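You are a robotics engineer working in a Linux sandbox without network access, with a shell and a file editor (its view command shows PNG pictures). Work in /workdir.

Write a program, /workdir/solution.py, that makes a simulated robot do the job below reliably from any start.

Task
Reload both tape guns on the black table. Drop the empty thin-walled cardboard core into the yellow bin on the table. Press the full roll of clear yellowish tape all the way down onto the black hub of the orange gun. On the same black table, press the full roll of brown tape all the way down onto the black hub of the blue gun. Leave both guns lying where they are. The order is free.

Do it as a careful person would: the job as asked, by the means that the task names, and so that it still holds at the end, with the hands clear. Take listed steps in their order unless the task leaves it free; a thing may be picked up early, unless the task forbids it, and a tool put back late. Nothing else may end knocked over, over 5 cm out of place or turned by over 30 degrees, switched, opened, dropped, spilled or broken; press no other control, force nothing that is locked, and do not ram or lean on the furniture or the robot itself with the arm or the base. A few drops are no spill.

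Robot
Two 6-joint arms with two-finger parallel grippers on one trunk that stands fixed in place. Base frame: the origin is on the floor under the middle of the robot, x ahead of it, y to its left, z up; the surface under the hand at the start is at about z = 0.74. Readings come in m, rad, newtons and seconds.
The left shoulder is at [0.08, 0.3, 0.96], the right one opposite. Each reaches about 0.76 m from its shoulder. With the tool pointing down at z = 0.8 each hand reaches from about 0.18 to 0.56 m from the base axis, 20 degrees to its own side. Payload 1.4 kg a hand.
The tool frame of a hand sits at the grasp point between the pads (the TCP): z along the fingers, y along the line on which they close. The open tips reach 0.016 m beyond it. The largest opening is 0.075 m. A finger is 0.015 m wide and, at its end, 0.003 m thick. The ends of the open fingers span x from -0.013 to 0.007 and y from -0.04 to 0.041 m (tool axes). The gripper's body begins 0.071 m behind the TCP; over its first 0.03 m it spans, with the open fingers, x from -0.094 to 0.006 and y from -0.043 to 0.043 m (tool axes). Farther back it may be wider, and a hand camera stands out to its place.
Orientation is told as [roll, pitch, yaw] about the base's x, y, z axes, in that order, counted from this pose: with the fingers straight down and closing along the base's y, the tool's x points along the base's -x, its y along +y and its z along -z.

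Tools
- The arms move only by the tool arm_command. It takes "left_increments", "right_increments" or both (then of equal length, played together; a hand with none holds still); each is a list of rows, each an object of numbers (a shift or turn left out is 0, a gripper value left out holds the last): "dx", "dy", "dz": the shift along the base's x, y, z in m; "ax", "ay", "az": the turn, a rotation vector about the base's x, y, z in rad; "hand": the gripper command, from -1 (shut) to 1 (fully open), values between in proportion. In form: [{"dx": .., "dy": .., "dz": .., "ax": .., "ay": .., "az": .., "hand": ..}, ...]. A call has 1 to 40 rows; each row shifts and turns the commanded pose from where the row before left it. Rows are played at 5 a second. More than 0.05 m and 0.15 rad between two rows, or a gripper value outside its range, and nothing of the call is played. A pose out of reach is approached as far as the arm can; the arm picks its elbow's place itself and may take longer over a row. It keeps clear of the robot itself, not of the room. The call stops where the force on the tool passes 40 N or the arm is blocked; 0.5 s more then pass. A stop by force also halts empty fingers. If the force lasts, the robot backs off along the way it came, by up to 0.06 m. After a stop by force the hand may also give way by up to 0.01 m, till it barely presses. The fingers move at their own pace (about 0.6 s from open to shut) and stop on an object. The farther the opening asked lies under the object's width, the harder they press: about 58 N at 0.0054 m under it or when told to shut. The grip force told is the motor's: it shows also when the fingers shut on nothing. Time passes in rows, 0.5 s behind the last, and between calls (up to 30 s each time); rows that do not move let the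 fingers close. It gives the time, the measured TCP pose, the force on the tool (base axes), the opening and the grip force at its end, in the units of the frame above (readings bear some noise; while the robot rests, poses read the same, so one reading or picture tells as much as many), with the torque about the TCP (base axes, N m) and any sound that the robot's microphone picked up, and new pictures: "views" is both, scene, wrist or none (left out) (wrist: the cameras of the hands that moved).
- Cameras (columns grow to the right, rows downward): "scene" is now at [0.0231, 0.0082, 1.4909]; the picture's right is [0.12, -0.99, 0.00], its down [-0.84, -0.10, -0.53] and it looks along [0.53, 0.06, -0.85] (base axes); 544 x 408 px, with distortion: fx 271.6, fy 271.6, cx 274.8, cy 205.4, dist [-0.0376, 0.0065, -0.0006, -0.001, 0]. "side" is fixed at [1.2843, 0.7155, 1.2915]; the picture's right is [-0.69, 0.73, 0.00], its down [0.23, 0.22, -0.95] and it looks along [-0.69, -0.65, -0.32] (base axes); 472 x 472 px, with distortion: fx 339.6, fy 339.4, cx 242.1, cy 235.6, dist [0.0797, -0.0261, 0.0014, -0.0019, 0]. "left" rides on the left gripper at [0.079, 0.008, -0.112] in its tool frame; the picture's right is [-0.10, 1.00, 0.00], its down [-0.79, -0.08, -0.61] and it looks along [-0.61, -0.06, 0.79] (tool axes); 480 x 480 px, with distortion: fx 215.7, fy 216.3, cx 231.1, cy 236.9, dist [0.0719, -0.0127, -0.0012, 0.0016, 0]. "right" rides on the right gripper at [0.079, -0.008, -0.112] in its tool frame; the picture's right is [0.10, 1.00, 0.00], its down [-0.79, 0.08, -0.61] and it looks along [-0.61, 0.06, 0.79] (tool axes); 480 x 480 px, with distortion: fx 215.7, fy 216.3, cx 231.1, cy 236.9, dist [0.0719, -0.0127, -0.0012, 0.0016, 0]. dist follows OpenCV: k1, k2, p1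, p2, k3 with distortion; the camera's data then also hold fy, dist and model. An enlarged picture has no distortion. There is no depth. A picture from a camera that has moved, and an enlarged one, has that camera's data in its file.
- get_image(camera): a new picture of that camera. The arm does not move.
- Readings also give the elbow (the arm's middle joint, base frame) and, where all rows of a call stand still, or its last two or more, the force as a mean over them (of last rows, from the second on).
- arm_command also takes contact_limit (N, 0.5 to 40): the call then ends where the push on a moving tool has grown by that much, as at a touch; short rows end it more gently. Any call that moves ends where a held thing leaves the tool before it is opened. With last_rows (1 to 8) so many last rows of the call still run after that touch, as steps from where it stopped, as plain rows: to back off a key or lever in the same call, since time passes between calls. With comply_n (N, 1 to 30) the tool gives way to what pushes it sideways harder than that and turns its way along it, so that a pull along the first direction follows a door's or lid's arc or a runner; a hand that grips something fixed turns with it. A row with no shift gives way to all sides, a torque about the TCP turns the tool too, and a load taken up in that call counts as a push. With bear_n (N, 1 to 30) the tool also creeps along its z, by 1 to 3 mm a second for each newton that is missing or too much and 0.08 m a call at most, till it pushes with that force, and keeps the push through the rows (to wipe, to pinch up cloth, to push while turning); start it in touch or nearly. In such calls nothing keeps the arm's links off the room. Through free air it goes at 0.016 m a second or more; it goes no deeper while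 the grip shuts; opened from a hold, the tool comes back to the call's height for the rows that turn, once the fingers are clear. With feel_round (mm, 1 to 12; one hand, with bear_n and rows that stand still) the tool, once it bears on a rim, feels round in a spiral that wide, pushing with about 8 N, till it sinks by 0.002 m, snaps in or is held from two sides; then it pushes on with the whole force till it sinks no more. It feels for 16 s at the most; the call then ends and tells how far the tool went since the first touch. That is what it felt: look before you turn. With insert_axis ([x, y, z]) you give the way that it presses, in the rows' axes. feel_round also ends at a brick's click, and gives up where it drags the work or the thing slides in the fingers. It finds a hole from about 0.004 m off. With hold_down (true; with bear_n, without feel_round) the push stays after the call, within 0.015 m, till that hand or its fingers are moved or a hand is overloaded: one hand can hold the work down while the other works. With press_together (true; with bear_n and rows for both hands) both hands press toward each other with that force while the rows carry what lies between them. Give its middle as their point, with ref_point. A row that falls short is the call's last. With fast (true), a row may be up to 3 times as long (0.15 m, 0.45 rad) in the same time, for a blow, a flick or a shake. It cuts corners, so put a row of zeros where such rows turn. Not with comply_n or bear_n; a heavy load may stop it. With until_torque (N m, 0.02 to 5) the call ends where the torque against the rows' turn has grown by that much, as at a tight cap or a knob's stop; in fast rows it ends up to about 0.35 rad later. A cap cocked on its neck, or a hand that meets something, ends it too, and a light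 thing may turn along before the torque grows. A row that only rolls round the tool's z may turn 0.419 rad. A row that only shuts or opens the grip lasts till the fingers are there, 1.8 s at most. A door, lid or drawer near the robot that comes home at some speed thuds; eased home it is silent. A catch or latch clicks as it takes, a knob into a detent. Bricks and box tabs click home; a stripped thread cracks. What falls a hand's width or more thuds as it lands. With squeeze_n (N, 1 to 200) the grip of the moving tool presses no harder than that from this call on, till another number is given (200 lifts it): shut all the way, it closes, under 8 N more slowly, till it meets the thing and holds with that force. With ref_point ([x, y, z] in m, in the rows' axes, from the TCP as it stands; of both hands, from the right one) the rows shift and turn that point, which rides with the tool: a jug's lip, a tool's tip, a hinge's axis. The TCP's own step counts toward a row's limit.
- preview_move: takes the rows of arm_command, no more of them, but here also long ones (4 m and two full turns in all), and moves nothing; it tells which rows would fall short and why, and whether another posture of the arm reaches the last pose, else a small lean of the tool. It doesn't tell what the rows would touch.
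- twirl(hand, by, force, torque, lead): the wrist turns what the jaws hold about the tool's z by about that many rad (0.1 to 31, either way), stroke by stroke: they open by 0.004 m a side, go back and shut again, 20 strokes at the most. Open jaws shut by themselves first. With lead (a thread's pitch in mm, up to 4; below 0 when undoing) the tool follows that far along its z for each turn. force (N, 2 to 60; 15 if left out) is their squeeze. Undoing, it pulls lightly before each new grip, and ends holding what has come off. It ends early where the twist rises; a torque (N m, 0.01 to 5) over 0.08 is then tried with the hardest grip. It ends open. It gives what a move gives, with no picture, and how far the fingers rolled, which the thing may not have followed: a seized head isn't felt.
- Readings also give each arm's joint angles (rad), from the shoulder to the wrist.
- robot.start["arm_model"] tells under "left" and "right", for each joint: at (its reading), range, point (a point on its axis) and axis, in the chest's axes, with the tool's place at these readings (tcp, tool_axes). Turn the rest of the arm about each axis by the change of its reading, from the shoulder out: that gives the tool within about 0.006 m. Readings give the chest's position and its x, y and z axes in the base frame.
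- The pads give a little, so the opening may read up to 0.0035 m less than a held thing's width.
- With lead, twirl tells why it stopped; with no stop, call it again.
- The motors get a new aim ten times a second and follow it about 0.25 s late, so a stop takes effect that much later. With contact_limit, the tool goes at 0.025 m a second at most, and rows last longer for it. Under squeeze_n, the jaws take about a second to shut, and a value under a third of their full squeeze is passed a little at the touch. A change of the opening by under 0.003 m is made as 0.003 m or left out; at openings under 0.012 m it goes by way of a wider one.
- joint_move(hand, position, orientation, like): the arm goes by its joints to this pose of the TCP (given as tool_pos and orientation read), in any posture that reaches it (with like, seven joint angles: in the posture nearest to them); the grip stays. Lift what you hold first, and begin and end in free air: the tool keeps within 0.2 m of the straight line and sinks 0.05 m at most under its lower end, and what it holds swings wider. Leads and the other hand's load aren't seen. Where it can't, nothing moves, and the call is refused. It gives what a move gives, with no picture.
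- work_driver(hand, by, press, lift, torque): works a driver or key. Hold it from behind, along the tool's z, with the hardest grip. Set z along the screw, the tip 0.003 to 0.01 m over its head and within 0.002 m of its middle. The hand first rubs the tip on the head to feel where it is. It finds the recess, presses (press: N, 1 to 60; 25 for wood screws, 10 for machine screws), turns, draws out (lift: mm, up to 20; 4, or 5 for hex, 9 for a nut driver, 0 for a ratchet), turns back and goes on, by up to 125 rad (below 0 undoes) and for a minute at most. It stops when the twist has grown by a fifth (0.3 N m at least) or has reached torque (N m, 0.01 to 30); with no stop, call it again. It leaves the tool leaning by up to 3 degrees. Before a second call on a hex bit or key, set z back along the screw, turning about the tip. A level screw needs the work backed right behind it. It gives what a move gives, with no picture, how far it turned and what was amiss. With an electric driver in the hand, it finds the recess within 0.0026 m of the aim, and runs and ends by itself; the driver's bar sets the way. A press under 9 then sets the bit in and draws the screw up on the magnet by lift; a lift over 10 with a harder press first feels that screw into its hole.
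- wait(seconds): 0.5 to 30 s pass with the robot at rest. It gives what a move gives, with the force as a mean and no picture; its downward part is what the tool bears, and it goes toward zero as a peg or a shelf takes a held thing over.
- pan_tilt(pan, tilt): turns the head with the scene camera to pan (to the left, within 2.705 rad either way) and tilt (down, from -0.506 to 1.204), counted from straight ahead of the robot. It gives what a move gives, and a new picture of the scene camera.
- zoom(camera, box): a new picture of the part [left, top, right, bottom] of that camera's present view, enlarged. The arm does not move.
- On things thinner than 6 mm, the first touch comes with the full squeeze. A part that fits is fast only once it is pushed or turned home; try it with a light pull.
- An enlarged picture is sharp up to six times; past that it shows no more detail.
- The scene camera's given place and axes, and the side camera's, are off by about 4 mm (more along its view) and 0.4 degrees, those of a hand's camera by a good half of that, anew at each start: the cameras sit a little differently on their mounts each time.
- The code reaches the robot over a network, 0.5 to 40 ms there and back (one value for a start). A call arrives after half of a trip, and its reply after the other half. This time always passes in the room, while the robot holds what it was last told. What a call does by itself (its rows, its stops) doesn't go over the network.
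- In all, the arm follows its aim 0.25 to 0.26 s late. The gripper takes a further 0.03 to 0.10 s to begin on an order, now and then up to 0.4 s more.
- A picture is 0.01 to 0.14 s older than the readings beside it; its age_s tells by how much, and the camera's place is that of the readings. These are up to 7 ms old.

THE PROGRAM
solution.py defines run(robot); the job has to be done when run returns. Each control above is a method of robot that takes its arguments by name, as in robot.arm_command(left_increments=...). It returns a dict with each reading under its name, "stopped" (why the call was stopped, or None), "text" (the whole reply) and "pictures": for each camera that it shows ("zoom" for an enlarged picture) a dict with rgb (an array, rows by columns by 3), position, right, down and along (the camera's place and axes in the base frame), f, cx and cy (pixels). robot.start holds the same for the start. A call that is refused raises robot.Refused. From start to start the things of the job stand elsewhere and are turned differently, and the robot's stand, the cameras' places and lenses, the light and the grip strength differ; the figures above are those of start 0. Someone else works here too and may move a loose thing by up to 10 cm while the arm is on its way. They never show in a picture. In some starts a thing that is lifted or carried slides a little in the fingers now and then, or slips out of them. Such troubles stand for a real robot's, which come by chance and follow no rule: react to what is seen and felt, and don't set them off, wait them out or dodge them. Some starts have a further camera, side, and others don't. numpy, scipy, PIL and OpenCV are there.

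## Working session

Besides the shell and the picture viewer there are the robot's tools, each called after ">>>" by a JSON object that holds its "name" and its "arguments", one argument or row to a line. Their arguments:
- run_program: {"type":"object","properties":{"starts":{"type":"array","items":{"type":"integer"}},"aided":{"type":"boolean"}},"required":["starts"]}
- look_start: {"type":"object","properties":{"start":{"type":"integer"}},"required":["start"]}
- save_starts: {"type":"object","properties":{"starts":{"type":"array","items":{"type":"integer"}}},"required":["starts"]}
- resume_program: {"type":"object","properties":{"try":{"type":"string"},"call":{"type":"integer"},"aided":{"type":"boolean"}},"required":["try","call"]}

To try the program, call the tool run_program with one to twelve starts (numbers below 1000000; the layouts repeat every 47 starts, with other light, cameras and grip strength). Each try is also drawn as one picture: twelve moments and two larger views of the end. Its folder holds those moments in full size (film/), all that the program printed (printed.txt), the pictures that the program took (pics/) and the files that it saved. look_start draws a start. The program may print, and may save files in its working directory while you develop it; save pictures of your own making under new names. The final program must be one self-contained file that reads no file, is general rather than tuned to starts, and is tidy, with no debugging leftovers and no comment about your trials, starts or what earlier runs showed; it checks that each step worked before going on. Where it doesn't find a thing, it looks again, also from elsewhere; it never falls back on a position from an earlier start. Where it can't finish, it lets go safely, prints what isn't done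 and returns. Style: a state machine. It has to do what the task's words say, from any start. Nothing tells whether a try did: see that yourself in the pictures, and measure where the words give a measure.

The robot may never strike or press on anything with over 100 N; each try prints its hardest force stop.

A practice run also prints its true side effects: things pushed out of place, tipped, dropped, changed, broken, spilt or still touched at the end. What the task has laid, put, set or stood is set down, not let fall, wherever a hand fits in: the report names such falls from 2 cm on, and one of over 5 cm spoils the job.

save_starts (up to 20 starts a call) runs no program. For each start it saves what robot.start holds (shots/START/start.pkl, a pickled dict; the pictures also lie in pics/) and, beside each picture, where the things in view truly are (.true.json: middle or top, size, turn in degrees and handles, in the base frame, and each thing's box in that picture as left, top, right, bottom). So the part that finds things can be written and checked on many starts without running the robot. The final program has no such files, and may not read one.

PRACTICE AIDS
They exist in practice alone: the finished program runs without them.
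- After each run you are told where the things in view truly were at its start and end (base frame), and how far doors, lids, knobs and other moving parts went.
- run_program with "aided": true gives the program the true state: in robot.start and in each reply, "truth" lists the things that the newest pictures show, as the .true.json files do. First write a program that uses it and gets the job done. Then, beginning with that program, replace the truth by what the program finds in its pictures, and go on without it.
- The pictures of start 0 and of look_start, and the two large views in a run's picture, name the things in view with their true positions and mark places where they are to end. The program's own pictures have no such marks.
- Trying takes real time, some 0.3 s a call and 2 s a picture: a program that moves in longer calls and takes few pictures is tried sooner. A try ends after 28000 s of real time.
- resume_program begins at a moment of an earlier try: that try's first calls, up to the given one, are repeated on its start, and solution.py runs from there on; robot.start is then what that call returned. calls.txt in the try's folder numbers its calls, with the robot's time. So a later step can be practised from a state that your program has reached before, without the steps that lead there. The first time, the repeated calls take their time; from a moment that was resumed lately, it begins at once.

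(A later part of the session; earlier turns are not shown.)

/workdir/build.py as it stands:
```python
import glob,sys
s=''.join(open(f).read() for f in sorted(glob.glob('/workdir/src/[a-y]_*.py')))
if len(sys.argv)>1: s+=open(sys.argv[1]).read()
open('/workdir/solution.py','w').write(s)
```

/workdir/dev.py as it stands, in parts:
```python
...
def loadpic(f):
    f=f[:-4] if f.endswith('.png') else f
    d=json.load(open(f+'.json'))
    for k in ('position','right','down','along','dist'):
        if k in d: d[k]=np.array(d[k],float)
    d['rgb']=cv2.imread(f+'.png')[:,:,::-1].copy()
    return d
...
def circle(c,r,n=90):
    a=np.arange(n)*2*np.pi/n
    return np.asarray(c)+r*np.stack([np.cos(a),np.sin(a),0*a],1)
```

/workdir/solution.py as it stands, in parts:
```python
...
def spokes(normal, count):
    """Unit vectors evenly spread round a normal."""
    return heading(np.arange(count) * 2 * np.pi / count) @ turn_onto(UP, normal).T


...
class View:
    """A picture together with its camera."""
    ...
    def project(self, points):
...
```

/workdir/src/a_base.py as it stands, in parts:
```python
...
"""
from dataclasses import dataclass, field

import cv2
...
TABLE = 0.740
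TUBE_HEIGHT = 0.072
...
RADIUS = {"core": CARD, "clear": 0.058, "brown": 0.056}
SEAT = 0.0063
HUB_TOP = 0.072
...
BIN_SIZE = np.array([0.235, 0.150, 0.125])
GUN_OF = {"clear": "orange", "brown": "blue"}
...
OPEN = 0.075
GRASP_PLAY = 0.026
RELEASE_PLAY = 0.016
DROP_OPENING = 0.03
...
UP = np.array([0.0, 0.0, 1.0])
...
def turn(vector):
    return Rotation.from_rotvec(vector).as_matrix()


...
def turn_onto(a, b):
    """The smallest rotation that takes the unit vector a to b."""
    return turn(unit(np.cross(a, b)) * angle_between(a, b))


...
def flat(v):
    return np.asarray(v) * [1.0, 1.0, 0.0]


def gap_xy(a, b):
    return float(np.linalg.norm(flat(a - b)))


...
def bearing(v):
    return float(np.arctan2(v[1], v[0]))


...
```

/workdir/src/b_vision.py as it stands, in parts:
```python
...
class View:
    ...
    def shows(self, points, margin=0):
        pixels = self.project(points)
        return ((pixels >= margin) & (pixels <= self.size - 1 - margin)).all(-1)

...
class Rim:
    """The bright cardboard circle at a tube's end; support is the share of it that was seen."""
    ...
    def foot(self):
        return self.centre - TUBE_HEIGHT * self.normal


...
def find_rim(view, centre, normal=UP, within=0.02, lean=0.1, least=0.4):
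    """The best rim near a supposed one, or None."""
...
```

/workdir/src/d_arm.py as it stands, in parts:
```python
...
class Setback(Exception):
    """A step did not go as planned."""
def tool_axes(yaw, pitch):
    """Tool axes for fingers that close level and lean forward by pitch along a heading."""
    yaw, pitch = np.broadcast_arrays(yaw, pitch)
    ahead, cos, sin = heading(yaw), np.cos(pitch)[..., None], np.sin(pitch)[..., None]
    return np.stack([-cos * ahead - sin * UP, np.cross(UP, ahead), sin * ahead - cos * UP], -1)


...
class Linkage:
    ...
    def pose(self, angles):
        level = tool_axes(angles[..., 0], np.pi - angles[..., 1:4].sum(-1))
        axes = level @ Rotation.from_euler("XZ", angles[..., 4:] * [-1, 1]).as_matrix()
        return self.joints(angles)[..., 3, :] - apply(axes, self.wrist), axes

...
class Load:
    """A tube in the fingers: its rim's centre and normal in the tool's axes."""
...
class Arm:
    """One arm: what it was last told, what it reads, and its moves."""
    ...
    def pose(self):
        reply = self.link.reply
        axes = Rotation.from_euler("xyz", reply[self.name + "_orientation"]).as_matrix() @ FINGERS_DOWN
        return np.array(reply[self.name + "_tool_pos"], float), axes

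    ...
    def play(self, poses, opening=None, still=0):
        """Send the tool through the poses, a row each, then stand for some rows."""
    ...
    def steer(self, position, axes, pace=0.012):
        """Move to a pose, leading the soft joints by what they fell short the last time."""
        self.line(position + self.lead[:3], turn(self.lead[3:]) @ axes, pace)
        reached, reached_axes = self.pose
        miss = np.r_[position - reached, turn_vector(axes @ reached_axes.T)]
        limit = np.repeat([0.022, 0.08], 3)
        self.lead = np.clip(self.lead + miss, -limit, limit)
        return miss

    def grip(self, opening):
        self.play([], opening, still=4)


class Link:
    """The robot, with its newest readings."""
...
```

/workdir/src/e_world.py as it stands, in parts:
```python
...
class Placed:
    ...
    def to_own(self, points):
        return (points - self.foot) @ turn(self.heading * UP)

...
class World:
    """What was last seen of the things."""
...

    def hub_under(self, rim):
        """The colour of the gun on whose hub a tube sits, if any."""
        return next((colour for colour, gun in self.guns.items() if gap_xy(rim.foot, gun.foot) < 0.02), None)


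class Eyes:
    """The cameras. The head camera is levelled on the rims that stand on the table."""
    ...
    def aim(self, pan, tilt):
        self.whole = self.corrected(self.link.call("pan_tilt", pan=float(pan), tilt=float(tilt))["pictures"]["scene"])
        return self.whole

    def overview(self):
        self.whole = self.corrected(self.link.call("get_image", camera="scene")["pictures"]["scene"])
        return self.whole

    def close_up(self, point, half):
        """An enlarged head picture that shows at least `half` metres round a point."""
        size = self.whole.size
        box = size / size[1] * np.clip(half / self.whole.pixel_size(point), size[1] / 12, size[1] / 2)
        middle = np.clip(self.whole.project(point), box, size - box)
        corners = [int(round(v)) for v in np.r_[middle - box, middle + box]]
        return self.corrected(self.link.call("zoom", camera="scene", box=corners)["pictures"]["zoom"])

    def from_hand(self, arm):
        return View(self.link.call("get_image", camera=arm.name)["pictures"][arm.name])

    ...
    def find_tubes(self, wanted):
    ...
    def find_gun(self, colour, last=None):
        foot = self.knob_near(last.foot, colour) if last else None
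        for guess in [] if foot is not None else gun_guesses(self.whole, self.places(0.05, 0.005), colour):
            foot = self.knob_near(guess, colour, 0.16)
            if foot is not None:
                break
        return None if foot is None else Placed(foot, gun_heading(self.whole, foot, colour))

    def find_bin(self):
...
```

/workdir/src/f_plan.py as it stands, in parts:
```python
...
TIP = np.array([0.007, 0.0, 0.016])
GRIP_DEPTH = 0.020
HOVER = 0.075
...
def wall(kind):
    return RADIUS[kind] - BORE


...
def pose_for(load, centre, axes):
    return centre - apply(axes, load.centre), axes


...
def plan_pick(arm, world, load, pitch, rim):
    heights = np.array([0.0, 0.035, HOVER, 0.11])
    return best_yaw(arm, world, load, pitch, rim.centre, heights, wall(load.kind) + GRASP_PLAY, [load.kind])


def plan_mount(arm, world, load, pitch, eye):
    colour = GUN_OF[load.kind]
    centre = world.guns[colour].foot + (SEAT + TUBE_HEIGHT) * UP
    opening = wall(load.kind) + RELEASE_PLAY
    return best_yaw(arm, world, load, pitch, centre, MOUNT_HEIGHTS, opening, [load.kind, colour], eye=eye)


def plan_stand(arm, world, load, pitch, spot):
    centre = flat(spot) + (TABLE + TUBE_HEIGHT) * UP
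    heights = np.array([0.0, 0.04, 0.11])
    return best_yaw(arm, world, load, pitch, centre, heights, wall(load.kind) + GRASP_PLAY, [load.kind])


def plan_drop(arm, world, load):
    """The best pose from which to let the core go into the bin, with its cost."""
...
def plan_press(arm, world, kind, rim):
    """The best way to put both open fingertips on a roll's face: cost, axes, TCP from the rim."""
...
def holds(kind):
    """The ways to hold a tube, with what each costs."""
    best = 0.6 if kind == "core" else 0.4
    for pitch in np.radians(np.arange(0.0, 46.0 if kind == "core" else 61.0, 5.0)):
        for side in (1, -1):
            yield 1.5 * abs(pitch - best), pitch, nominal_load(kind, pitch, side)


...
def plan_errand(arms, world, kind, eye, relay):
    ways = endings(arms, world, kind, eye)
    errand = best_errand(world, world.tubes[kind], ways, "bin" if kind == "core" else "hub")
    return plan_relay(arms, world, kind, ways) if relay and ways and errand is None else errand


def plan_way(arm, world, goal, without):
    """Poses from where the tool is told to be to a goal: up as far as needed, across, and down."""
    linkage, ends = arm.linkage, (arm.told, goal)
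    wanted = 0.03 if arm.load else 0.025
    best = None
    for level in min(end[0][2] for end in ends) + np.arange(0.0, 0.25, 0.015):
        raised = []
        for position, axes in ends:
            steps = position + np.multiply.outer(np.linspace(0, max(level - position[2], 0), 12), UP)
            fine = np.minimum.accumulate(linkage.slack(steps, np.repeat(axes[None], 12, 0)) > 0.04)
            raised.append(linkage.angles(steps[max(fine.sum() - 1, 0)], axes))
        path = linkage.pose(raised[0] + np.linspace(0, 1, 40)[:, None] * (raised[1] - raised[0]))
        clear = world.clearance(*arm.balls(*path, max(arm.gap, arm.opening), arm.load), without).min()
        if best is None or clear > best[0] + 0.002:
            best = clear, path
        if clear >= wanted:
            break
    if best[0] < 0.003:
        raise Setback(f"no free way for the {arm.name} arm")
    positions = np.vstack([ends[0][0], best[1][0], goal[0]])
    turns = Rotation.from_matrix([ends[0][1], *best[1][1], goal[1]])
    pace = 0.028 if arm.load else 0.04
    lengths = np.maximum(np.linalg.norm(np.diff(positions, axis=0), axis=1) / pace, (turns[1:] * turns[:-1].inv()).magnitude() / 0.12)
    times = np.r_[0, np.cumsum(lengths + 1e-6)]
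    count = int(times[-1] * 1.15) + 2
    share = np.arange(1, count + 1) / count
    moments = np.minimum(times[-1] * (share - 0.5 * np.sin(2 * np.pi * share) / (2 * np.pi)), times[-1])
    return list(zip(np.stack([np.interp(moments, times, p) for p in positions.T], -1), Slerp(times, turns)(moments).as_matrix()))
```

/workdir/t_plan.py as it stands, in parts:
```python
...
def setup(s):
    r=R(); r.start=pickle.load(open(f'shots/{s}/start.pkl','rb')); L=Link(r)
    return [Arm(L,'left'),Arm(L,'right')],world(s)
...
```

```bash
cd /workdir && python3 - <<'E'
import re
s=open('src/a_base.py').read()
s=s.replace("from dataclasses import dataclass, field\n","from collections import Counter\nfrom dataclasses import dataclass, field\nfrom enum import Enum, auto\n")
open('src/a_base.py','w').write(s)
s=open('src/f_plan.py').read()
s=s.replace("""    wanted = 0.03 if arm.load else 0.025
    best = None
    for level in min(end[0][2] for end in ends) + np.arange(0.0, 0.25, 0.015):""","""    wanted = 0.03 if arm.load else 0.025
    lowest = min(end[0][2] for end in ends) if arm.load else max(end[0][2] for end in ends)
    best = None
    for level in lowest + np.arange(0.0, 0.25, 0.015):""")
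s=s.replace("GRIP_DEPTH = 0.020","GRIP_DEPTH = 0.019")
s=s.replace('46.0 if kind == "core"','41.0 if kind == "core"')
open('src/f_plan.py','w').write(s)
E
cat > src/g_job.py <<'E'

# ---------------------------------------------------------------- the job

HEAD_POSES = [(0.0, 0.95), (0.6, 0.95), (-0.6, 0.95), (0.0, 0.7), (0.0, 1.2)]
MOST_TRIES = 6
SEATED_WITHIN = 0.003
PRESS_OVERSHOOT = 0.034
UNDONE = {"core": "the empty core is not in the yellow bin",
          "clear": "the clear roll is not pressed home on the orange gun",
          "brown": "the brown roll is not pressed home on the blue gun"}


class State(Enum):
    SURVEY = auto()
    CHOOSE = auto()
    APPROACH = auto()
    GRASP = auto()
    DROP = auto()
    ALIGN = auto()
    MOUNT = auto()
    STAND = auto()
    PRESS = auto()
    RECOVER = auto()
    END = auto()


def upright(load, axes):
    """The nearest tool axes in which a held tube stands straight."""
    return turn_onto(axes @ load.normal, UP) @ axes


class Job:
    """The state machine. Each state is a method that returns the next state."""

    def __init__(self, robot):
        self.link = Link(robot)
        self.arms = [Arm(self.link, name) for name in ("left", "right")]
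        self.eyes = Eyes(self.link)
        self.world = World()
        self.kind = self.arm = self.errand = None
        self.finished = set()
        self.tries = Counter()

    def run(self):
        state = State.SURVEY
        while state is not State.END:
            try:
                state = getattr(self, state.name.lower())()
            except Setback as setback:
                print(f"{state.name.lower()}: {setback}")
                self.tries["setbacks"] += 1
                state = State.RECOVER if self.tries["setbacks"] <= 4 * MOST_TRIES else State.END
        for kind, text in UNDONE.items():
            if not self.done(kind):
                print(f"Not done: {text}.")

    # -- what several states share

    def travel(self, arm, goal, opening=None, without=()):
        arm.play(plan_way(arm, self.world, goal, without), opening, still=1)
        arm.lead = np.zeros(6)
        arm.learn(*goal)

    def rise(self, arm, height):
        position, axes = arm.told
        arm.line(position + height * UP, axes, pace=0.015)

    def height_over_seat(self, kind):
        """How far a roll on its own hub is from being home; None if it isn't on it."""
        rim, gun = self.world.tubes.get(kind), self.world.guns.get(GUN_OF[kind])
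        if rim is None or gun is None or gap_xy(rim.centre, gun.foot) > 0.008 or rim.foot[2] > TABLE + HUB_TOP - 0.015:
            return None
        return rim.foot[2] - TABLE - SEAT

    def done(self, kind):
        if kind == "core":
            return kind in self.finished and kind not in self.world.tubes
        height = self.height_over_seat(kind)
        return kind in self.finished and height is not None and height < SEATED_WITHIN

    def sight(self, rim):
        """A standing tube as the hand camera sees it: its rim as the arm must aim for it, and the hand's skew."""
        seen = find_rim(self.eyes.from_hand(self.arm), rim.centre, UP, within=0.03)
        if seen is None:
            raise Setback(f"the hand camera doesn't find the {self.kind} tube where it was")
        skew, position = turn_onto(rim.normal, seen.normal), self.arm.pose[0]
        return position + skew.T @ (seen.centre - position), skew

    def check_hold(self):
        """Measure how the tube lies in the fingers."""
        arm = self.arm
        position, axes = arm.pose
        expected = arm.load.rim(position, axes)
        seen = find_rim(self.eyes.from_hand(arm), expected.centre, expected.normal, within=0.02, lean=0.15, least=0.35)
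        if seen is None:
            raise Setback(f"the {self.kind} tube isn't seen in the hand")
        arm.load = Load(self.kind, (seen.centre - position) @ axes, seen.normal @ axes)

    def held_rim(self):
        """The held tube's rim as the head camera sees it."""
        expected = self.arm.load.rim(*self.arm.pose)
        seen = find_rim(self.eyes.close_up(expected.centre, 0.08), expected.centre, expected.normal, within=0.025)
        if seen is None:
            raise Setback(f"the head camera doesn't find the held {self.kind} tube")
        return seen

    def bring(self, rim, foot):
        """Move the held tube, whose rim was just seen, to stand straight with its foot at a place."""
        position, axes = self.arm.pose
        straight = turn_onto(rim.normal, UP)
        return self.arm.steer(foot + straight @ (position - rim.foot), straight @ axes)

    def let_go(self, opening):
        self.arm.grip(opening)
        self.arm.load = None

    # -- the states

    def survey(self):
        """Take the arms out of the way and look at the whole table."""
        for arm in self.arms:
            if np.linalg.norm(arm.told[0] - arm.rest[0]) > 0.01:
                self.travel(arm, arm.rest, without=[self.kind])
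        last, seen = self.world, World()
        wanted = set(RADIUS) - (self.finished & {"core"})
        for pan, tilt in HEAD_POSES:
            self.eyes.aim(pan, tilt)
            seen.tubes = {**self.eyes.find_tubes(set(RADIUS) - set(seen.tubes)), **seen.tubes}
            for colour in set(GUN_OF.values()) - set(seen.guns):
                gun = self.eyes.find_gun(colour, last.guns.get(colour))
                if gun:
                    seen.guns[colour] = gun
            seen.bin = seen.bin or self.eyes.find_bin()
            if seen.bin and len(seen.guns) == len(GUN_OF) and wanted <= set(seen.tubes):
                break
        if seen.bin and "core" in seen.tubes and seen.bin_holds(seen.tubes["core"]):
            del seen.tubes["core"]
        self.world = seen
        return State.CHOOSE

    def choose(self):
        """Pick the next step from what the table shows."""
        world = self.world
        todo = [kind for kind in RADIUS if kind in world.tubes and not self.done(kind) and self.tries[kind] < MOST_TRIES
                and (world.bin if kind == "core" else GUN_OF[kind] in world.guns)]
        for kind in todo:
            if kind != "core" and self.height_over_seat(kind) is not None:
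                self.kind = kind
                self.tries[kind] += 1
                return State.PRESS
        for relay in (False, True):
            for kind in todo:
                errand = plan_errand(self.arms, world, kind, self.eyes.whole.position, relay)
                if errand:
                    self.kind, self.arm, self.errand = kind, errand.arm, errand
                    self.finished.discard(kind)
                    self.tries[kind] += 1
                    return State.APPROACH
        return State.END

    def approach(self):
        """Bring the open fingers round the tube's wall, guided by the hand camera."""
        arm, load, rim = self.arm, self.errand.load, self.world.tubes[self.kind]
        axes = tool_axes(self.errand.yaw, self.errand.pitch)
        rim = Rim(rim.centre, UP)
        self.travel(arm, pose_for(load, rim.centre + HOVER * UP, axes), wall(self.kind) + GRASP_PLAY)
        for heights in ([0.038], [0.018, 0.0]):
            centre, skew = self.sight(rim)
            for height in heights:
                miss = arm.steer(pose_for(load, centre + height * UP, axes)[0], skew @ axes)
        if abs(miss[2]) > 0.008:
            raise Setback("the fingers don't get down beside the wall")
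        return State.GRASP

    def grasp(self):
        """Shut the fingers, lift a little and see that the tube came along."""
        arm = self.arm
        arm.grip(0.0)
        if abs(arm.gap - wall(self.kind)) > 0.005:
            raise Setback(f"the fingers shut to {arm.gap * 1000:.0f} mm, which isn't the wall")
        arm.load = self.errand.load
        self.rise(arm, 0.05)
        self.check_hold()
        return {"bin": State.DROP, "hub": State.ALIGN, "table": State.STAND}[self.errand.goal]

    def drop(self):
        """Carry the core into the bin's mouth and let it go."""
        arm = self.arm
        cost, way = plan_drop(arm, self.world, arm.load)
        if not np.isfinite(cost):
            raise Setback("the bin can't be reached with this hold")
        position, axes, sink = way
        self.travel(arm, (position + sink * UP, axes), without=["core"])
        self.eyes.overview()
        self.check_hold()
        rim = self.held_rim()
        shift = arm.load.rim(*arm.pose).centre - rim.centre
        arm.steer(position + shift + sink / 2 * UP, axes)
        arm.steer(position + shift, axes)
        self.let_go(DROP_OPENING)
        self.rise(arm, sink)
        self.eyes.overview()
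        self.finished.add("core")
        return State.SURVEY

    def align(self):
        """Carry the roll over its hub and line it up, guided by the head camera."""
        arm, colour = self.arm, GUN_OF[self.kind]
        hub = self.world.guns[colour].foot
        cost, yaw = plan_mount(arm, self.world, arm.load, self.errand.pitch, self.eyes.whole.position)
        if not np.isfinite(cost):
            raise Setback("the hub can't be reached with this hold")
        axes = upright(arm.load, tool_axes(yaw, self.errand.pitch))
        self.travel(arm, pose_for(arm.load, hub + (0.14 + TUBE_HEIGHT) * UP, axes), without=[self.kind])
        self.check_hold()
        rim = self.held_rim()
        for height in (0.122, 0.105, 0.092, 0.082):
            self.bring(rim, hub + height * UP)
            rim = self.held_rim()
            note(height, (rim.foot - hub) * 1000, np.degrees(rim.normal[:2]), rim.support, arm.lead * 1000)
        self.rim = rim
        return State.MOUNT

    def mount(self):
        """Push the roll down over the hub as far as the inner finger can go, and let it go."""
        arm, rim = self.arm, self.rim
        hub = self.world.guns[GUN_OF[self.kind]].foot
        depth = (arm.load.centre - TIP) @ arm.load.normal
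        travel = rim.foot[2] - (TABLE + max(depth + HUB_TOP - TUBE_HEIGHT, SEAT))
        start = arm.pose[0]
        position, axes = arm.told
        position = position + flat(hub - rim.foot)
        for _ in range(20):
            left = travel - (start - arm.pose[0])[2]
            lag = (arm.pose[0] - arm.told[0] + arm.lead[:3])[2]
            note('left', left * 1000, 'lag', lag * 1000, (arm.pose[0] - start)[:2] * 1000)
            if left < 0.003 or lag > 0.03:
                break
            position = position - min(left, 0.012) * UP
            arm.line(position, axes, pace=0.006)
        rim = self.held_rim()
        note((rim.foot - hub) * 1000, np.degrees(rim.normal[:2]))
        if left > 0.04:
            raise Setback("the roll jams on top of the hub")
        arm.line(position + max(lag, 0) * UP, axes)
        self.let_go(wall(self.kind) + RELEASE_PLAY)
        self.rise(arm, 0.06)
        return State.SURVEY

    def stand(self):
        """Set the held tube down on a free place."""
        arm, spot = self.arm, flat(self.errand.spot) + TABLE * UP
        cost, yaw = plan_stand(arm, self.world, arm.load, self.errand.pitch, spot)
        axes = upright(arm.load, tool_axes(yaw, self.errand.pitch))
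        self.travel(arm, pose_for(arm.load, spot + (0.045 + TUBE_HEIGHT) * UP, axes), without=[self.kind])
        self.check_hold()
        for height in (0.02, -0.004):
            self.bring(self.held_rim(), spot + height * UP)
        self.let_go(wall(self.kind) + GRASP_PLAY)
        self.rise(arm, 0.06)
        return State.SURVEY

    def press(self):
        """Press on the roll's face with both fingertips."""
        rim = self.world.tubes[self.kind]
        (cost, axes, offset), self.arm = min(((plan_press(arm, self.world, self.kind, rim), arm) for arm in self.arms),
                                             key=lambda option: option[0][0])
        if not np.isfinite(cost):
            raise Setback("no hand reaches the roll to press it")
        arm = self.arm
        self.travel(arm, (rim.centre + offset + HOVER * UP, axes), OPEN)
        for height in (0.035, 0.012):
            centre, skew = self.sight(rim)
            arm.steer(centre + offset + height * UP, skew @ axes)
        position, axes = arm.told
        for _ in range(12):
            position = position - 0.012 * UP
            arm.line(position, axes, pace=0.006)
            lag = (arm.pose[0] - position + arm.lead[:3])
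            note('lag', lag * 1000, (arm.pose[0] - centre - offset) * 1000)
            if lag[2] > PRESS_OVERSHOOT - 0.012:
                break
        self.rise(arm, lag[2] + 0.05)
        self.finished.add(self.kind)
        return State.SURVEY

    def recover(self):
        return State.END


def run(robot):
    Job(robot).run()
E
python3 - <<'E'
s=open('/workdir/src/d_arm.py').read()
s=s.replace('''        self.line(position + self.lead[:3], turn(self.lead[3:]) @ axes, pace)
        reached, reached_axes = self.pose
''','''        self.line(position + self.lead[:3], turn(self.lead[3:]) @ axes, pace)
        return self.learn(position, axes)

    def learn(self, position, axes):
        """Add to the lead how far the tool is from a pose that it was to reach."""
        reached, reached_axes = self.pose
''')
open('/workdir/src/d_arm.py','w').write(s)
s=open('/workdir/src/e_world.py').read()
s=s.replace('''    def hub_under(self, rim):''','''    def bin_holds(self, rim):
        return bool((abs(self.bin.to_own(rim.centre)[:2]) < BIN_SIZE[:2] / 2).all())

    def hub_under(self, rim):''')
open('/workdir/src/e_world.py','w').write(s)
E
cat > dev_tail.py <<'E'


# ---- dev wrapper
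import pickle as _pk, time as _tm, traceback as _tb
np.set_printoptions(suppress=True, linewidth=200, precision=1)
_LOG = []
_F = []
_N = {'empty tape core': 'core', 'clear tape roll': 'clear', 'brown tape stock roll': 'brown', 'orange tape gun hub': 'Ohub',
      'blue tape gun hub': 'Bhub', 'parts bin': 'bin'}


def note(*a):
    if not _F:
        _F.append(open('log.txt', 'w'))
    print('      #', *[round(float(x), 3) if isinstance(x, (float, np.floating)) else x for x in a], file=_F[0], flush=True)


class _Proxy:
    def __init__(s, robot):
        s.robot, s.start, s.Refused, s.n, s.last = robot, robot.start, robot.Refused, 0, {}
        s.show(robot.start)

    def show(s, r):
        out = []
        for t in r.get('truth', []):
            if t['name'] in _N:
                v = (t.get('centre', t.get('top')), t.get('tilt'), t.get('yaw') if _N[t['name']] in ('Ohub', 'Bhub', 'bin') else None)
                if s.last.get(t['name']) != v:
                    out.append('%s %s t%s y%s' % (_N[t['name']], *v))
                s.last[t['name']] = v
        if out:
            note('   TRUE', ' | '.join(out))

    def __getattr__(s, name):
        def call(**k):
            r = getattr(s.robot, name)(**k)
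            s.n += 1
            _LOG.append((name, k, {a: b for a, b in r.items() if a != 'pictures'}))
            line = '%d %s' % (s.n, name)
            if name == 'arm_command':
                h = 'left' if 'left_increments' in k else 'right'
                line += ' %s n%d t%.1f pos%s gap %.4f F%s' % (h[0], len(k[h + '_increments']), r['time_s'], r[h + '_tool_pos'], r[h + '_finger_gap'], r[h + '_wrist_force'])
                extra = [l for l in r['text'].split('\n') if l.split(':')[0] not in r]
                if extra or r['stopped']:
                    line += ' !! %s %s' % (r['stopped'], extra)
            else:
                line += ' ' + str(k.get('camera', k))
            note(line)
            s.show(r)
            return r
        return call


def _wrap(name):
    f = getattr(Job, name)

    def g(self):
        t = _tm.process_time()
        note('=====', name.upper(), self.kind)
        try:
            r = f(self)
        except Setback as e:
            note('SETBACK', e)
            raise
        if name == 'survey':
            w = self.world
            note('world', {k: (np.round(v.centre * 1000, 1).tolist(), round(np.degrees(v.tilt), 1)) for k, v in w.tubes.items()},
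                 {k: np.round(v.foot[:2] * 1000, 1).tolist() for k, v in w.guns.items()}, w.bin and (np.round(w.bin.foot[:2], 3).tolist(), round(np.degrees(w.bin.heading))))
        if name == 'choose' and r is State.APPROACH:
            e = self.errand
            note('errand', self.kind, e.arm.name, 'pitch', np.degrees(e.pitch), 'yaw', np.degrees(e.yaw), 'cost', e.cost, e.goal, 'load', e.load.centre * 1000, np.degrees(e.load.normal))
        if name == 'grasp':
            note('load', self.arm.load.centre * 1000, np.degrees(self.arm.load.normal), 'depth', (self.arm.load.centre - TIP) @ self.arm.load.normal * 1000)
        note('cpu', _tm.process_time() - t)
        return r
    setattr(Job, name, g)


for _s in State:
    if _s is not State.END:
        _wrap(_s.name.lower())


def run(robot):
    try:
        Job(_Proxy(robot)).run()
    except Exception:
        note(_tb.format_exc())
        raise
    finally:
        _pk.dump(_LOG, open('log.pkl', 'wb'))
E
python3 build.py dev_tail.py && python3 -c "import solution"
```

```text
(no output)
```

>>> {"name": "run_program", "arguments": {
  "starts": [0],
  "aided": true
}}

```text
start 0: the program ran to its end; ended at 62 s after 43 calls; force stops 0; side effects: none; picture: runs/009_start0/film.png
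truly, at the start (base frame, m): empty tape core middle [0.326, -0.071, 0.776], turned 119.0 degrees; parts bin middle [0.828, -0.247, 0.802], turned 33.0 degrees; clear tape roll middle [0.357, -0.237, 0.776], turned -28.0 degrees; orange tape gun hub top [0.447, 0.022, 0.746], turned -90.0 degrees; brown tape stock roll middle [0.294, 0.394, 0.776], turned 152.0 degrees; blue tape gun hub top [0.51, 0.27, 0.747], turned -90.0 degrees; blue gun brake knob middle [0.51, 0.27, 0.823], turned to 0.0 degrees (shut 0.0, open 180.0); blue gun hub middle [0.51, 0.27, 0.777], turned to -0.1 degrees (shut 0.0, open 360.0); blue gun hub spring middle [0.528, 0.301, 0.778], slid to -0.0 (shut 0.0, open 0.004); blue gun wiper middle [0.509, 0.152, 0.782], turned to -0.0 degrees (shut -20.0, open 50.0); orange gun wiper middle [0.446, -0.096, 0.782], turned to 0.0 degrees (shut -20.0, open 50.0); blue gun roller middle [0.574, 0.172, 0.782], turned to 1.9 degrees (shut 0.0, open 360.0); blue gun tape guide middle [0.601, 0.19, 0.786], turned to -0.2 degrees (shut 0.0, open 38.0); blue tape gun middle [0.6, 0.232, 0.782], turned -90.0 degrees; orange gun roller middle [0.511, -0.076, 0.782], turned to -0.0 degrees (shut 0.0, open 360.0); orange gun hub spring middle [0.465, 0.053, 0.778], slid to -0.0 (shut 0.0, open 0.004)
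truly, at the end (base frame, m): empty tape core middle [0.843, -0.221, 0.78], turned 94.0 degrees; parts bin middle [0.828, -0.247, 0.802], turned 33.0 degrees; clear tape roll middle [0.357, -0.237, 0.776], turned -28.0 degrees; orange tape gun hub top [0.447, 0.022, 0.746], turned -90.0 degrees; brown tape stock roll middle [0.294, 0.394, 0.776], turned 152.0 degrees; blue tape gun hub top [0.51, 0.27, 0.747], turned -90.0 degrees; fourth clear tape length middle [0.396, -0.195, 0.776], turned to 0.0 degrees (shut 0.0, open 140.0); fifth clear tape length middle [0.378, -0.184, 0.776], turned to -0.0 degrees (shut 0.0, open 140.0); sixth clear tape length middle [0.357, -0.18, 0.776], turned to 0.0 degrees (shut 0.0, open 140.0); seventh clear tape length middle [0.336, -0.184, 0.776], turned to 0.0 degrees (shut 0.0, open 140.0); eighth clear tape length middle [0.318, -0.195, 0.776], turned to 0.0 degrees (shut 0.0, open 140.0); clear tape end middle [0.305, -0.212, 0.776], turned to 0.0 degrees (shut 0.0, open 140.0); orange gun wiper middle [0.446, -0.096, 0.782], turned to 0.0 degrees (shut -20.0, open 50.0); orange gun roller middle [0.511, -0.076, 0.782], turned to -0.0 degrees (shut 0.0, open 360.0); orange gun tape guide middle [0.538, -0.058, 0.786], turned to -0.2 degrees (shut 0.0, open 38.0); orange gun brake knob middle [0.447, 0.022, 0.823], turned to 0.0 degrees (shut 0.0, open 180.0)
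truly, parts that move: blue gun brake knob turns from 0 (shut) to 180 (open) degrees: 0 at the start, 0 to 0 on the way, 0 at the end; blue gun hub turns from 0 (shut) to 360 (open) degrees: -0.1 at the start, -0.1 to -0.1 on the way, -0.1 at the end; blue gun hub spring slides from 0 (shut) to 4 (open) mm: -0 at the start, -0 to -0 on the way, -0 at the end; blue gun wiper turns from -20 (shut) to 50 (open) degrees: -0 at the start, -0 to -0 on the way, -0 at the end; orange gun wiper turns from -20 (shut) to 50 (open) degrees: 0 at the start, 0 to 0 on the way, 0 at the end; blue gun roller turns from 0 (shut) to 360 (open) degrees: 1.9 at the start, 1.9 to 1.9 on the way, 1.9 at the end; blue gun tape guide turns from 0 (shut) to 38 (open) degrees: -0.2 at the start, -0.2 to -0.2 on the way, -0.2 at the end; orange gun roller turns from 0 (shut) to 360 (open) degrees: -0 at the start, -0 to -0 on the way, -0 at the end
approach: the fingers don't get down beside the wall
Not done: the clear roll is not pressed home on the orange gun.
Not done: the brown roll is not pressed home on the blue gun.
```

```bash
cd /workdir && cut -c1-260 runs/009_start0/log.txt; ls runs/009_start0/pics
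```

```text
      #    TRUE core [0.326, -0.071, 0.776] t0 yNone | bin [0.828, -0.247, 0.802] t0 y33.0 | clear [0.357, -0.237, 0.776] t0 yNone | Ohub [0.447, 0.022, 0.746] tNone y-90.0 | brown [0.294, 0.394, 0.776] t0 yNone | Bhub [0.51, 0.27, 0.747] tNone y-90.0
      # ===== SURVEY None
      # 1 arm_command l n19 t4.4 pos[0.0919, 0.5588, 0.9732] gap 0.0751 F[1.3, 4.6, 1.4]
      # 2 arm_command r n19 t8.7 pos[0.0921, -0.5573, 0.9753] gap 0.0751 F[0.8, -1.2, 0.2]
      # 3 pan_tilt {'pan': 0.0, 'tilt': 0.95}
      # 4 zoom scene
      # 5 zoom scene
      # 6 zoom scene
      # 7 zoom scene
      # 8 zoom scene
      # world {'core': ([331.0, -68.6, 813.2], np.float64(0.1)), 'clear': ([362.2, -234.6, 811.8], np.float64(0.1)), 'brown': ([300.7, 396.7, 811.4], np.float64(0.1))} {'blue': [517.5, 273.0], 'orange': [453.0, 24.5]} ([0.839, -0.252], 121)
      # cpu 2.659
      # ===== CHOOSE None
      # errand core right pitch 40.0 yaw 40.473 cost 2.895 bin load [-7.1 39.2  3. ] [-36.8   0.  -43.9]
      # cpu 0.502
      # ===== APPROACH core
      # 9 arm_command r n27 t18.8 pos[0.3528, -0.1016, 0.8902] gap 0.0303 F[-0.2, -0.1, 2.4]
      # 10 get_image right
      # 11 arm_command r n5 t20.4 pos[0.3469, -0.1044, 0.8471] gap 0.0303 F[1.3, -0.1, 1.9]
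      # 12 get_image right
      # 13 arm_command r n3 t21.7 pos[0.3477, -0.1032, 0.8252] gap 0.0303 F[-1.0, -1.0, 2.1]
      # 14 arm_command r n3 t22.8 pos[0.3477, -0.1034, 0.8071] gap 0.0303 F[-0.2, 0.1, 1.7]
      # cpu 0.242
      # ===== GRASP core
      # 15 arm_command r n4 t24.3 pos[0.348, -0.1032, 0.8073] gap 0.0051 F[0.5, -0.9, 2.5]
      #    TRUE core [0.325, -0.073, 0.777] t1 yNone
      # 16 arm_command r n5 t25.8 pos[0.3433, -0.107, 0.8479] gap 0.0051 F[0.1, 0.0, -3.4]
      #    TRUE core [0.319, -0.078, 0.817] t1 yNone
      # 17 get_image right
      # load [-4.6 37.  -0.8] [-36.2  -0.5 -44.4] depth 20.037
      # cpu 0.103
      # ===== DROP core
      # 18 arm_command r n25 t31.5 pos[0.7949, -0.253, 0.9691] gap 0.0051 F[-1.4, -0.4, -0.2]
      #    TRUE core [0.812, -0.21, 0.943] t39 yNone
      # 19 get_image scene
      # 20 get_image right
      # 21 zoom scene
      # 22 arm_command r n3 t32.8 pos[0.7964, -0.262, 0.9547] gap 0.0051 F[0.3, 0.7, 1.7]
      #    TRUE core [0.815, -0.219, 0.93] t41 yNone
      # 23 arm_command r n4 t34.1 pos[0.7964, -0.262, 0.9322] gap 0.0051 F[-1.7, 1.0, 1.8]
      #    TRUE core [0.815, -0.219, 0.908] t40 yNone
      # 24 arm_command r n4 t35.6 pos[0.7964, -0.2621, 0.9321] gap 0.0299 F[-2.6, -0.6, 2.1]
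      #    TRUE core [0.843, -0.221, 0.78] t0 yNone
      # 25 arm_command r n4 t36.9 pos[0.7959, -0.2625, 0.9427] gap 0.0299 F[1.3, 0.2, -2.5]
      # 26 get_image scene
      # cpu 0.304
      # ===== SURVEY core
      # 27 arm_command r n33 t44.1 pos[0.0919, -0.5615, 0.9731] gap 0.0299 F[1.1, -2.7, 1.6]
      # 28 pan_tilt {'pan': 0.0, 'tilt': 0.95}
      # 29 zoom scene
      # 30 zoom scene
      # 31 zoom scene
      # 32 zoom scene
      # 33 zoom scene
      # 34 zoom scene
      # 35 zoom scene
      # 36 zoom scene
      # world {'clear': ([362.2, -234.6, 811.8], np.float64(0.2)), 'brown': ([300.5, 396.6, 811.6], np.float64(0.1))} {'blue': [517.5, 273.0], 'orange': [453.0, 24.0]} ([0.839, -0.25], 121)
      # cpu 3.048
      # ===== CHOOSE core
      # errand clear left pitch 40.0 yaw -60.516 cost 0.447 hub load [ -7.1 -47.2   3. ] [-36.8   0.  -43.9]
      # cpu 0.37
      # ===== APPROACH clear
      # 37 arm_command l n40 t57.0 pos[0.3991, -0.2037, 0.8775] gap 0.0459 F[-2.4, 5.6, -1.0]
      # 38 arm_command l n1 t57.7 pos[0.3987, -0.204, 0.8777] gap 0.0459 F[1.0, -0.9, -1.3]
      # 39 get_image left
      # 40 arm_command l n4 t59.2 pos[0.3901, -0.2175, 0.859] gap 0.0459 F[3.8, -5.1, 0.0]
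      # 41 get_image left
      # 42 arm_command l n3 t60.4 pos[0.3885, -0.2197, 0.8491] gap 0.0459 F[3.3, -5.4, -0.7]
      # 43 arm_command l n4 t61.8 pos[0.387, -0.2225, 0.8387] gap 0.0459 F[-0.7, 1.5, 1.7]
      # SETBACK the fingers don't get down beside the wall
      # ===== RECOVER clear
      # cpu 0.0
000_left.json
000_left.png
000_right.json
000_right.png
000_scene.json
000_scene.png
000_side.json
000_side.png
004_scene.json
004_scene.png
005_zoom.json
005_zoom.png
006_zoom.json
006_zoom.png
007_zoom.json
007_zoom.png
008_zoom.json
008_zoom.png
009_zoom.json
009_zoom.png
012_right.json
012_right.png
014_right.json
014_right.png
020_right.json
020_right.png
023_scene.json
023_scene.png
024_right.json
024_right.png
025_zoom.json
025_zoom.png
031_scene.json
031_scene.png
034_scene.json
034_scene.png
035_zoom.json
035_zoom.png
036_zoom.json
036_zoom.png
037_zoom.json
037_zoom.png
038_zoom.json
038_zoom.png
039_zoom.json
039_zoom.png
040_zoom.json
040_zoom.png
041_zoom.json
041_zoom.png
042_zoom.json
042_zoom.png
046_left.json
046_left.png
048_left.json
048_left.png
```

View /workdir/runs/009_start0/film.png

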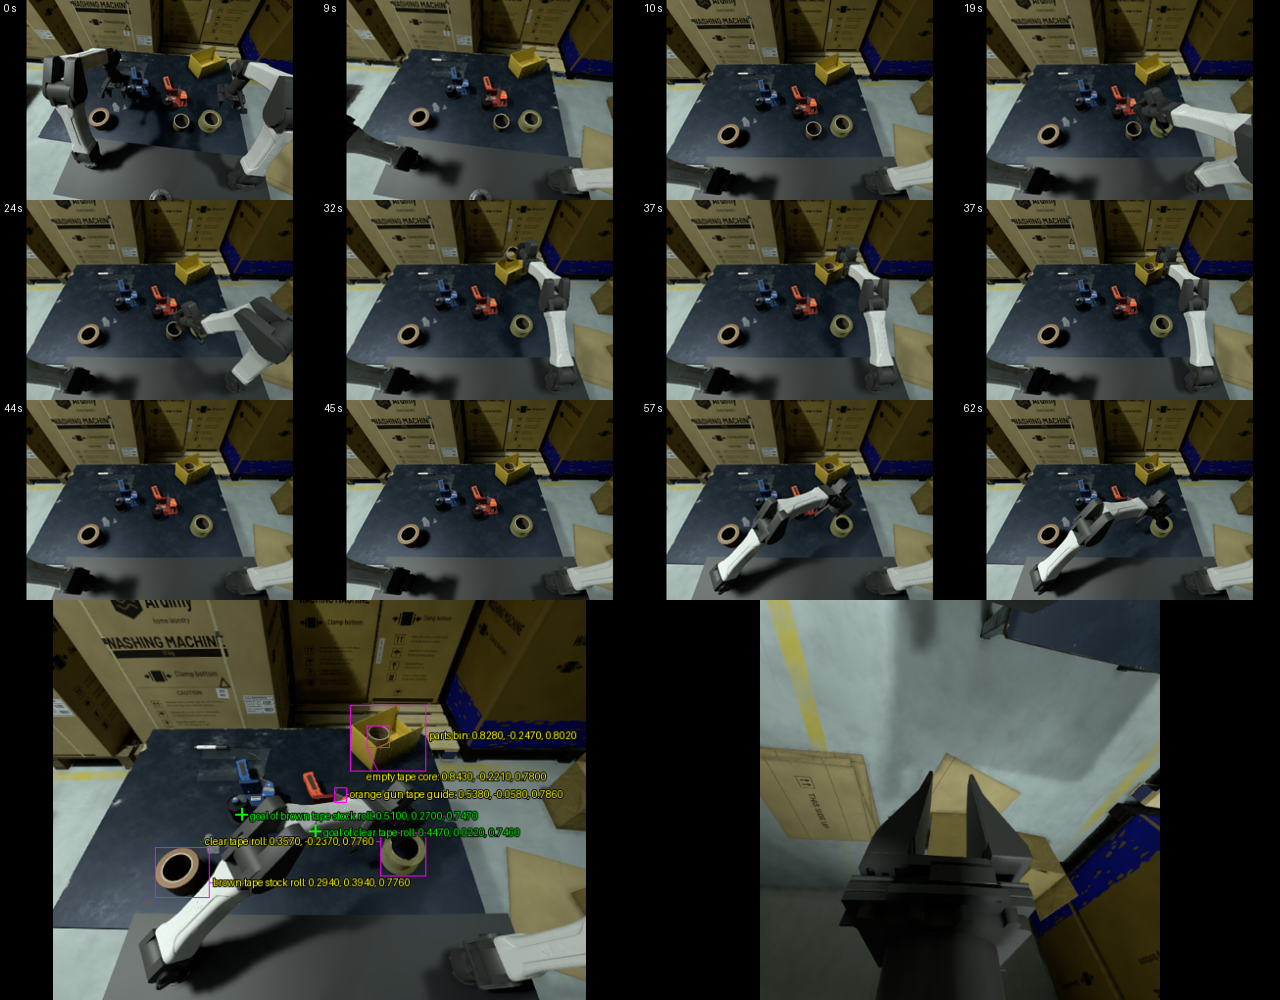

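```bash
cd /workdir && cat > t_see.py <<'E'
from solution import *
from dev import loadpic
import sys
np.set_printoptions(suppress=True,precision=1)
def draw(view,rim,col=(255,0,0),img=None,s=2):
    if img is None: img=cv2.resize(view.rgb.astype(np.uint8),None,fx=s,fy=s,interpolation=cv2.INTER_CUBIC)
    if rim is not None:
        for p in view.project(rim.centre+0.0402*spokes(rim.normal,36)): cv2.circle(img,(int(p[0]*s+s/2),int(p[1]*s+s/2)),1,col,-1)
    return img
if __name__=='__main__':
    c=np.array(eval(sys.argv[1])); ims=[]
    for f in sys.argv[2:]:
        v=View(loadpic(f)); r=find_rim(v,c,UP,within=0.03)
        print(f,r and (r.centre*1000,np.degrees(r.normal),r.support))
        ims.append(draw(v,r,s=1.4))
    cv2.imwrite('v/a.png',np.hstack(ims)[:,:,::-1])
E
python3 t_see.py "[.3622,-.2346,.8118]" runs/009_start0/pics/046_left.png runs/009_start0/pics/048_left.png; python3 - <<'E'
import pickle
L=pickle.load(open('/workdir/runs/009_start0/log.pkl','rb'))
for i in (37,39,41,42):
    n,k,r=L[i]; print(k['left_increments'][0],len(k['left_increments']),r['left_tool_pos'],r['left_orientation'],r['left_joint angles'])
E
```

```text
runs/009_start0/pics/046_left.png (array([ 352.1, -250.9,  826.3]), array([-1.5,  2.7, 57.2]), 0.9666666666666667)
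runs/009_start0/pics/048_left.png (array([ 350.9, -250.2,  827.3]), array([-1.4,  2.7, 57.2]), 0.9444444444444444)
{'dx': 0.0} 1 [0.3987, -0.204, 0.8777] [0.0, -0.679, -1.054] [0.97, 0.977, 0.0, 0.894, 0.593, 1.518, -0.065]
{'dx': -0.0034784685428490003, 'dy': -0.004938252445141511, 'dz': -0.005523558613590884, 'ax': -0.021077422560470075, 'ay': -0.011702330257586227, 'az': -0.0007389283710676723} 4 [0.3901, -0.2175, 0.859] [0.0, -0.745, -1.059] [0.995, 0.955, 0.0, 1.045, 0.398, 1.527, -0.047]
{'dx': -0.0012899563881173526, 'dy': -0.0007359143303921623, 'dz': -0.008254089373339601, 'ax': -0.003362540855463368, 'ay': -0.0007250684398228027, 'az': 0.001349157684925142} 3 [0.3885, -0.2197, 0.8491] [-0.004, -0.766, -1.058] [0.998, 0.953, 0.0, 1.101, 0.323, 1.527, -0.042]
{'dx': -0.0003266375920782383, 'dy': 0.00024272377973855175, 'dz': -0.008202726248893066, 'ax': 0.0043271509698973535, 'ay': 0.0021215300928643134, 'az': 0.0014933215905815773} 4 [0.387, -0.2225, 0.8387] [-0.001, -0.784, -1.053] [1.004, 0.96, 0.0, 1.14, 0.26, 1.536, -0.035]
```

View /workdir/v/a.png

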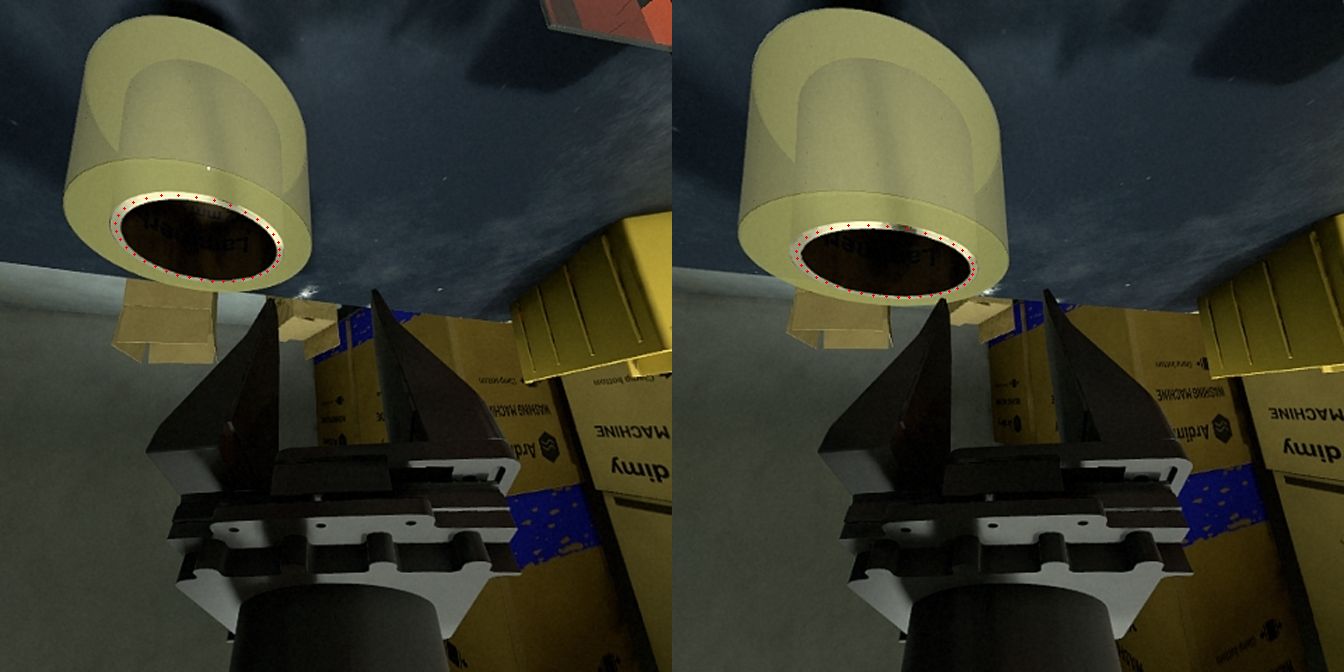

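```bash
cd /workdir && cat > t_cost.py <<'E'
from t_plan import *
s=int(sys.argv[1]); k=sys.argv[2]
arms,w=setup(s); del w.tubes['core']
eye=np.array([0.023,0,1.49])
for arm in arms:
    for c,pitch,load in holds(k):
        m,y=plan_mount(arm,w,load,pitch,eye); m0,y0=plan_mount(arm,w,load,pitch,None); p,yp=plan_pick(arm,w,load,pitch,w.tubes[k])
        if np.isfinite(m+p): print(arm.name,'%.0f %+d hold %.2f mount %.2f (noeye %.2f) yaw %.0f pick %.2f yaw %.0f total %.2f'%(np.degrees(pitch),np.sign(load.centre[1]),c,m,m0,np.degrees(y-bearing(w.guns[GUN_OF[k]].foot-arm.linkage.base)),p,np.degrees(yp-bearing(w.tubes[k].centre-arm.linkage.base)),c+m+p))
E
python3 t_cost.py 0 clear
```

```text
left 35 +1 hold 0.32 mount 2.16 (noeye 0.00) yaw -80 pick 0.76 yaw -20 total 3.24
left 35 -1 hold 0.32 mount 0.00 (noeye 0.00) yaw 0 pick 0.76 yaw 20 total 1.07
left 40 +1 hold 0.45 mount 2.17 (noeye 0.00) yaw -80 pick 0.00 yaw 0 total 2.62
left 40 -1 hold 0.45 mount 0.00 (noeye 0.00) yaw 0 pick 0.00 yaw 0 total 0.45
left 45 +1 hold 0.58 mount 1.87 (noeye 0.00) yaw -70 pick 0.00 yaw 0 total 2.44
left 45 -1 hold 0.58 mount 0.00 (noeye 0.00) yaw 0 pick 0.00 yaw 0 total 0.58
left 50 +1 hold 0.71 mount 1.37 (noeye 0.00) yaw -70 pick 0.00 yaw 0 total 2.08
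left 50 -1 hold 0.71 mount 0.00 (noeye 0.00) yaw 0 pick 0.00 yaw 0 total 0.71
left 55 +1 hold 0.84 mount 0.37 (noeye 0.00) yaw -70 pick 0.00 yaw 0 total 1.21
left 55 -1 hold 0.84 mount 0.00 (noeye 0.00) yaw 0 pick 0.00 yaw 0 total 0.84
left 60 +1 hold 0.97 mount 0.37 (noeye 0.00) yaw -70 pick 0.00 yaw 0 total 1.34
left 60 -1 hold 0.97 mount 0.00 (noeye 0.00) yaw 0 pick 0.00 yaw 0 total 0.97
right 0 +1 hold 0.60 mount 4.30 (noeye 1.30) yaw -110 pick 0.00 yaw 0 total 4.90
right 0 -1 hold 0.60 mount 6.30 (noeye 1.30) yaw 110 pick 0.00 yaw 0 total 6.90
right 10 +1 hold 0.34 mount 2.09 (noeye 1.04) yaw -40 pick 0.00 yaw 0 total 2.42
right 10 -1 hold 0.34 mount 4.59 (noeye 1.04) yaw 40 pick 0.00 yaw 0 total 4.93
right 15 +1 hold 0.21 mount 1.20 (noeye 0.48) yaw -10 pick 0.00 yaw 0 total 1.41
right 15 -1 hold 0.21 mount 3.33 (noeye 0.30) yaw 20 pick 0.00 yaw 0 total 3.54
right 20 +1 hold 0.08 mount 0.42 (noeye 0.26) yaw 10 pick 0.00 yaw 0 total 0.50
right 20 -1 hold 0.08 mount 2.70 (noeye 0.00) yaw -10 pick 0.00 yaw 0 total 2.78
right 25 +1 hold 0.05 mount 0.41 (noeye 0.26) yaw 10 pick 0.00 yaw 0 total 0.47
right 25 -1 hold 0.05 mount 2.60 (noeye 0.00) yaw -20 pick 0.00 yaw 0 total 2.66
right 30 +1 hold 0.19 mount 0.39 (noeye 0.26) yaw 10 pick 0.00 yaw 0 total 0.58
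right 30 -1 hold 0.19 mount 3.33 (noeye 0.00) yaw -40 pick 0.05 yaw -10 total 3.57
right 35 +1 hold 0.32 mount 0.45 (noeye 0.26) yaw 10 pick 0.00 yaw 0 total 0.76
right 35 -1 hold 0.32 mount 2.87 (noeye 0.00) yaw 70 pick 0.10 yaw -20 total 3.29
right 40 +1 hold 0.45 mount 0.63 (noeye 0.26) yaw 10 pick 0.00 yaw 0 total 1.08
right 40 -1 hold 0.45 mount 2.37 (noeye 0.00) yaw 70 pick 0.16 yaw -30 total 2.97
right 45 +1 hold 0.58 mount 0.88 (noeye 0.26) yaw 10 pick 0.05 yaw 10 total 1.51
right 45 -1 hold 0.58 mount 1.87 (noeye 0.00) yaw 70 pick 0.16 yaw -30 total 2.60
right 50 +1 hold 0.71 mount 1.14 (noeye 0.26) yaw 10 pick 0.10 yaw 20 total 1.96
right 50 -1 hold 0.71 mount 1.55 (noeye 0.00) yaw 80 pick 0.16 yaw -30 total 2.42
right 55 +1 hold 0.84 mount 1.41 (noeye 0.26) yaw 10 pick 0.16 yaw 30 total 2.41
right 55 -1 hold 0.84 mount 1.23 (noeye 0.00) yaw 70 pick 0.16 yaw -30 total 2.22
right 60 +1 hold 0.97 mount 1.46 (noeye 0.26) yaw 30 pick 0.16 yaw 30 total 2.59
right 60 -1 hold 0.97 mount 1.38 (noeye 0.00) yaw 70 pick 0.16 yaw -30 total 2.51
```

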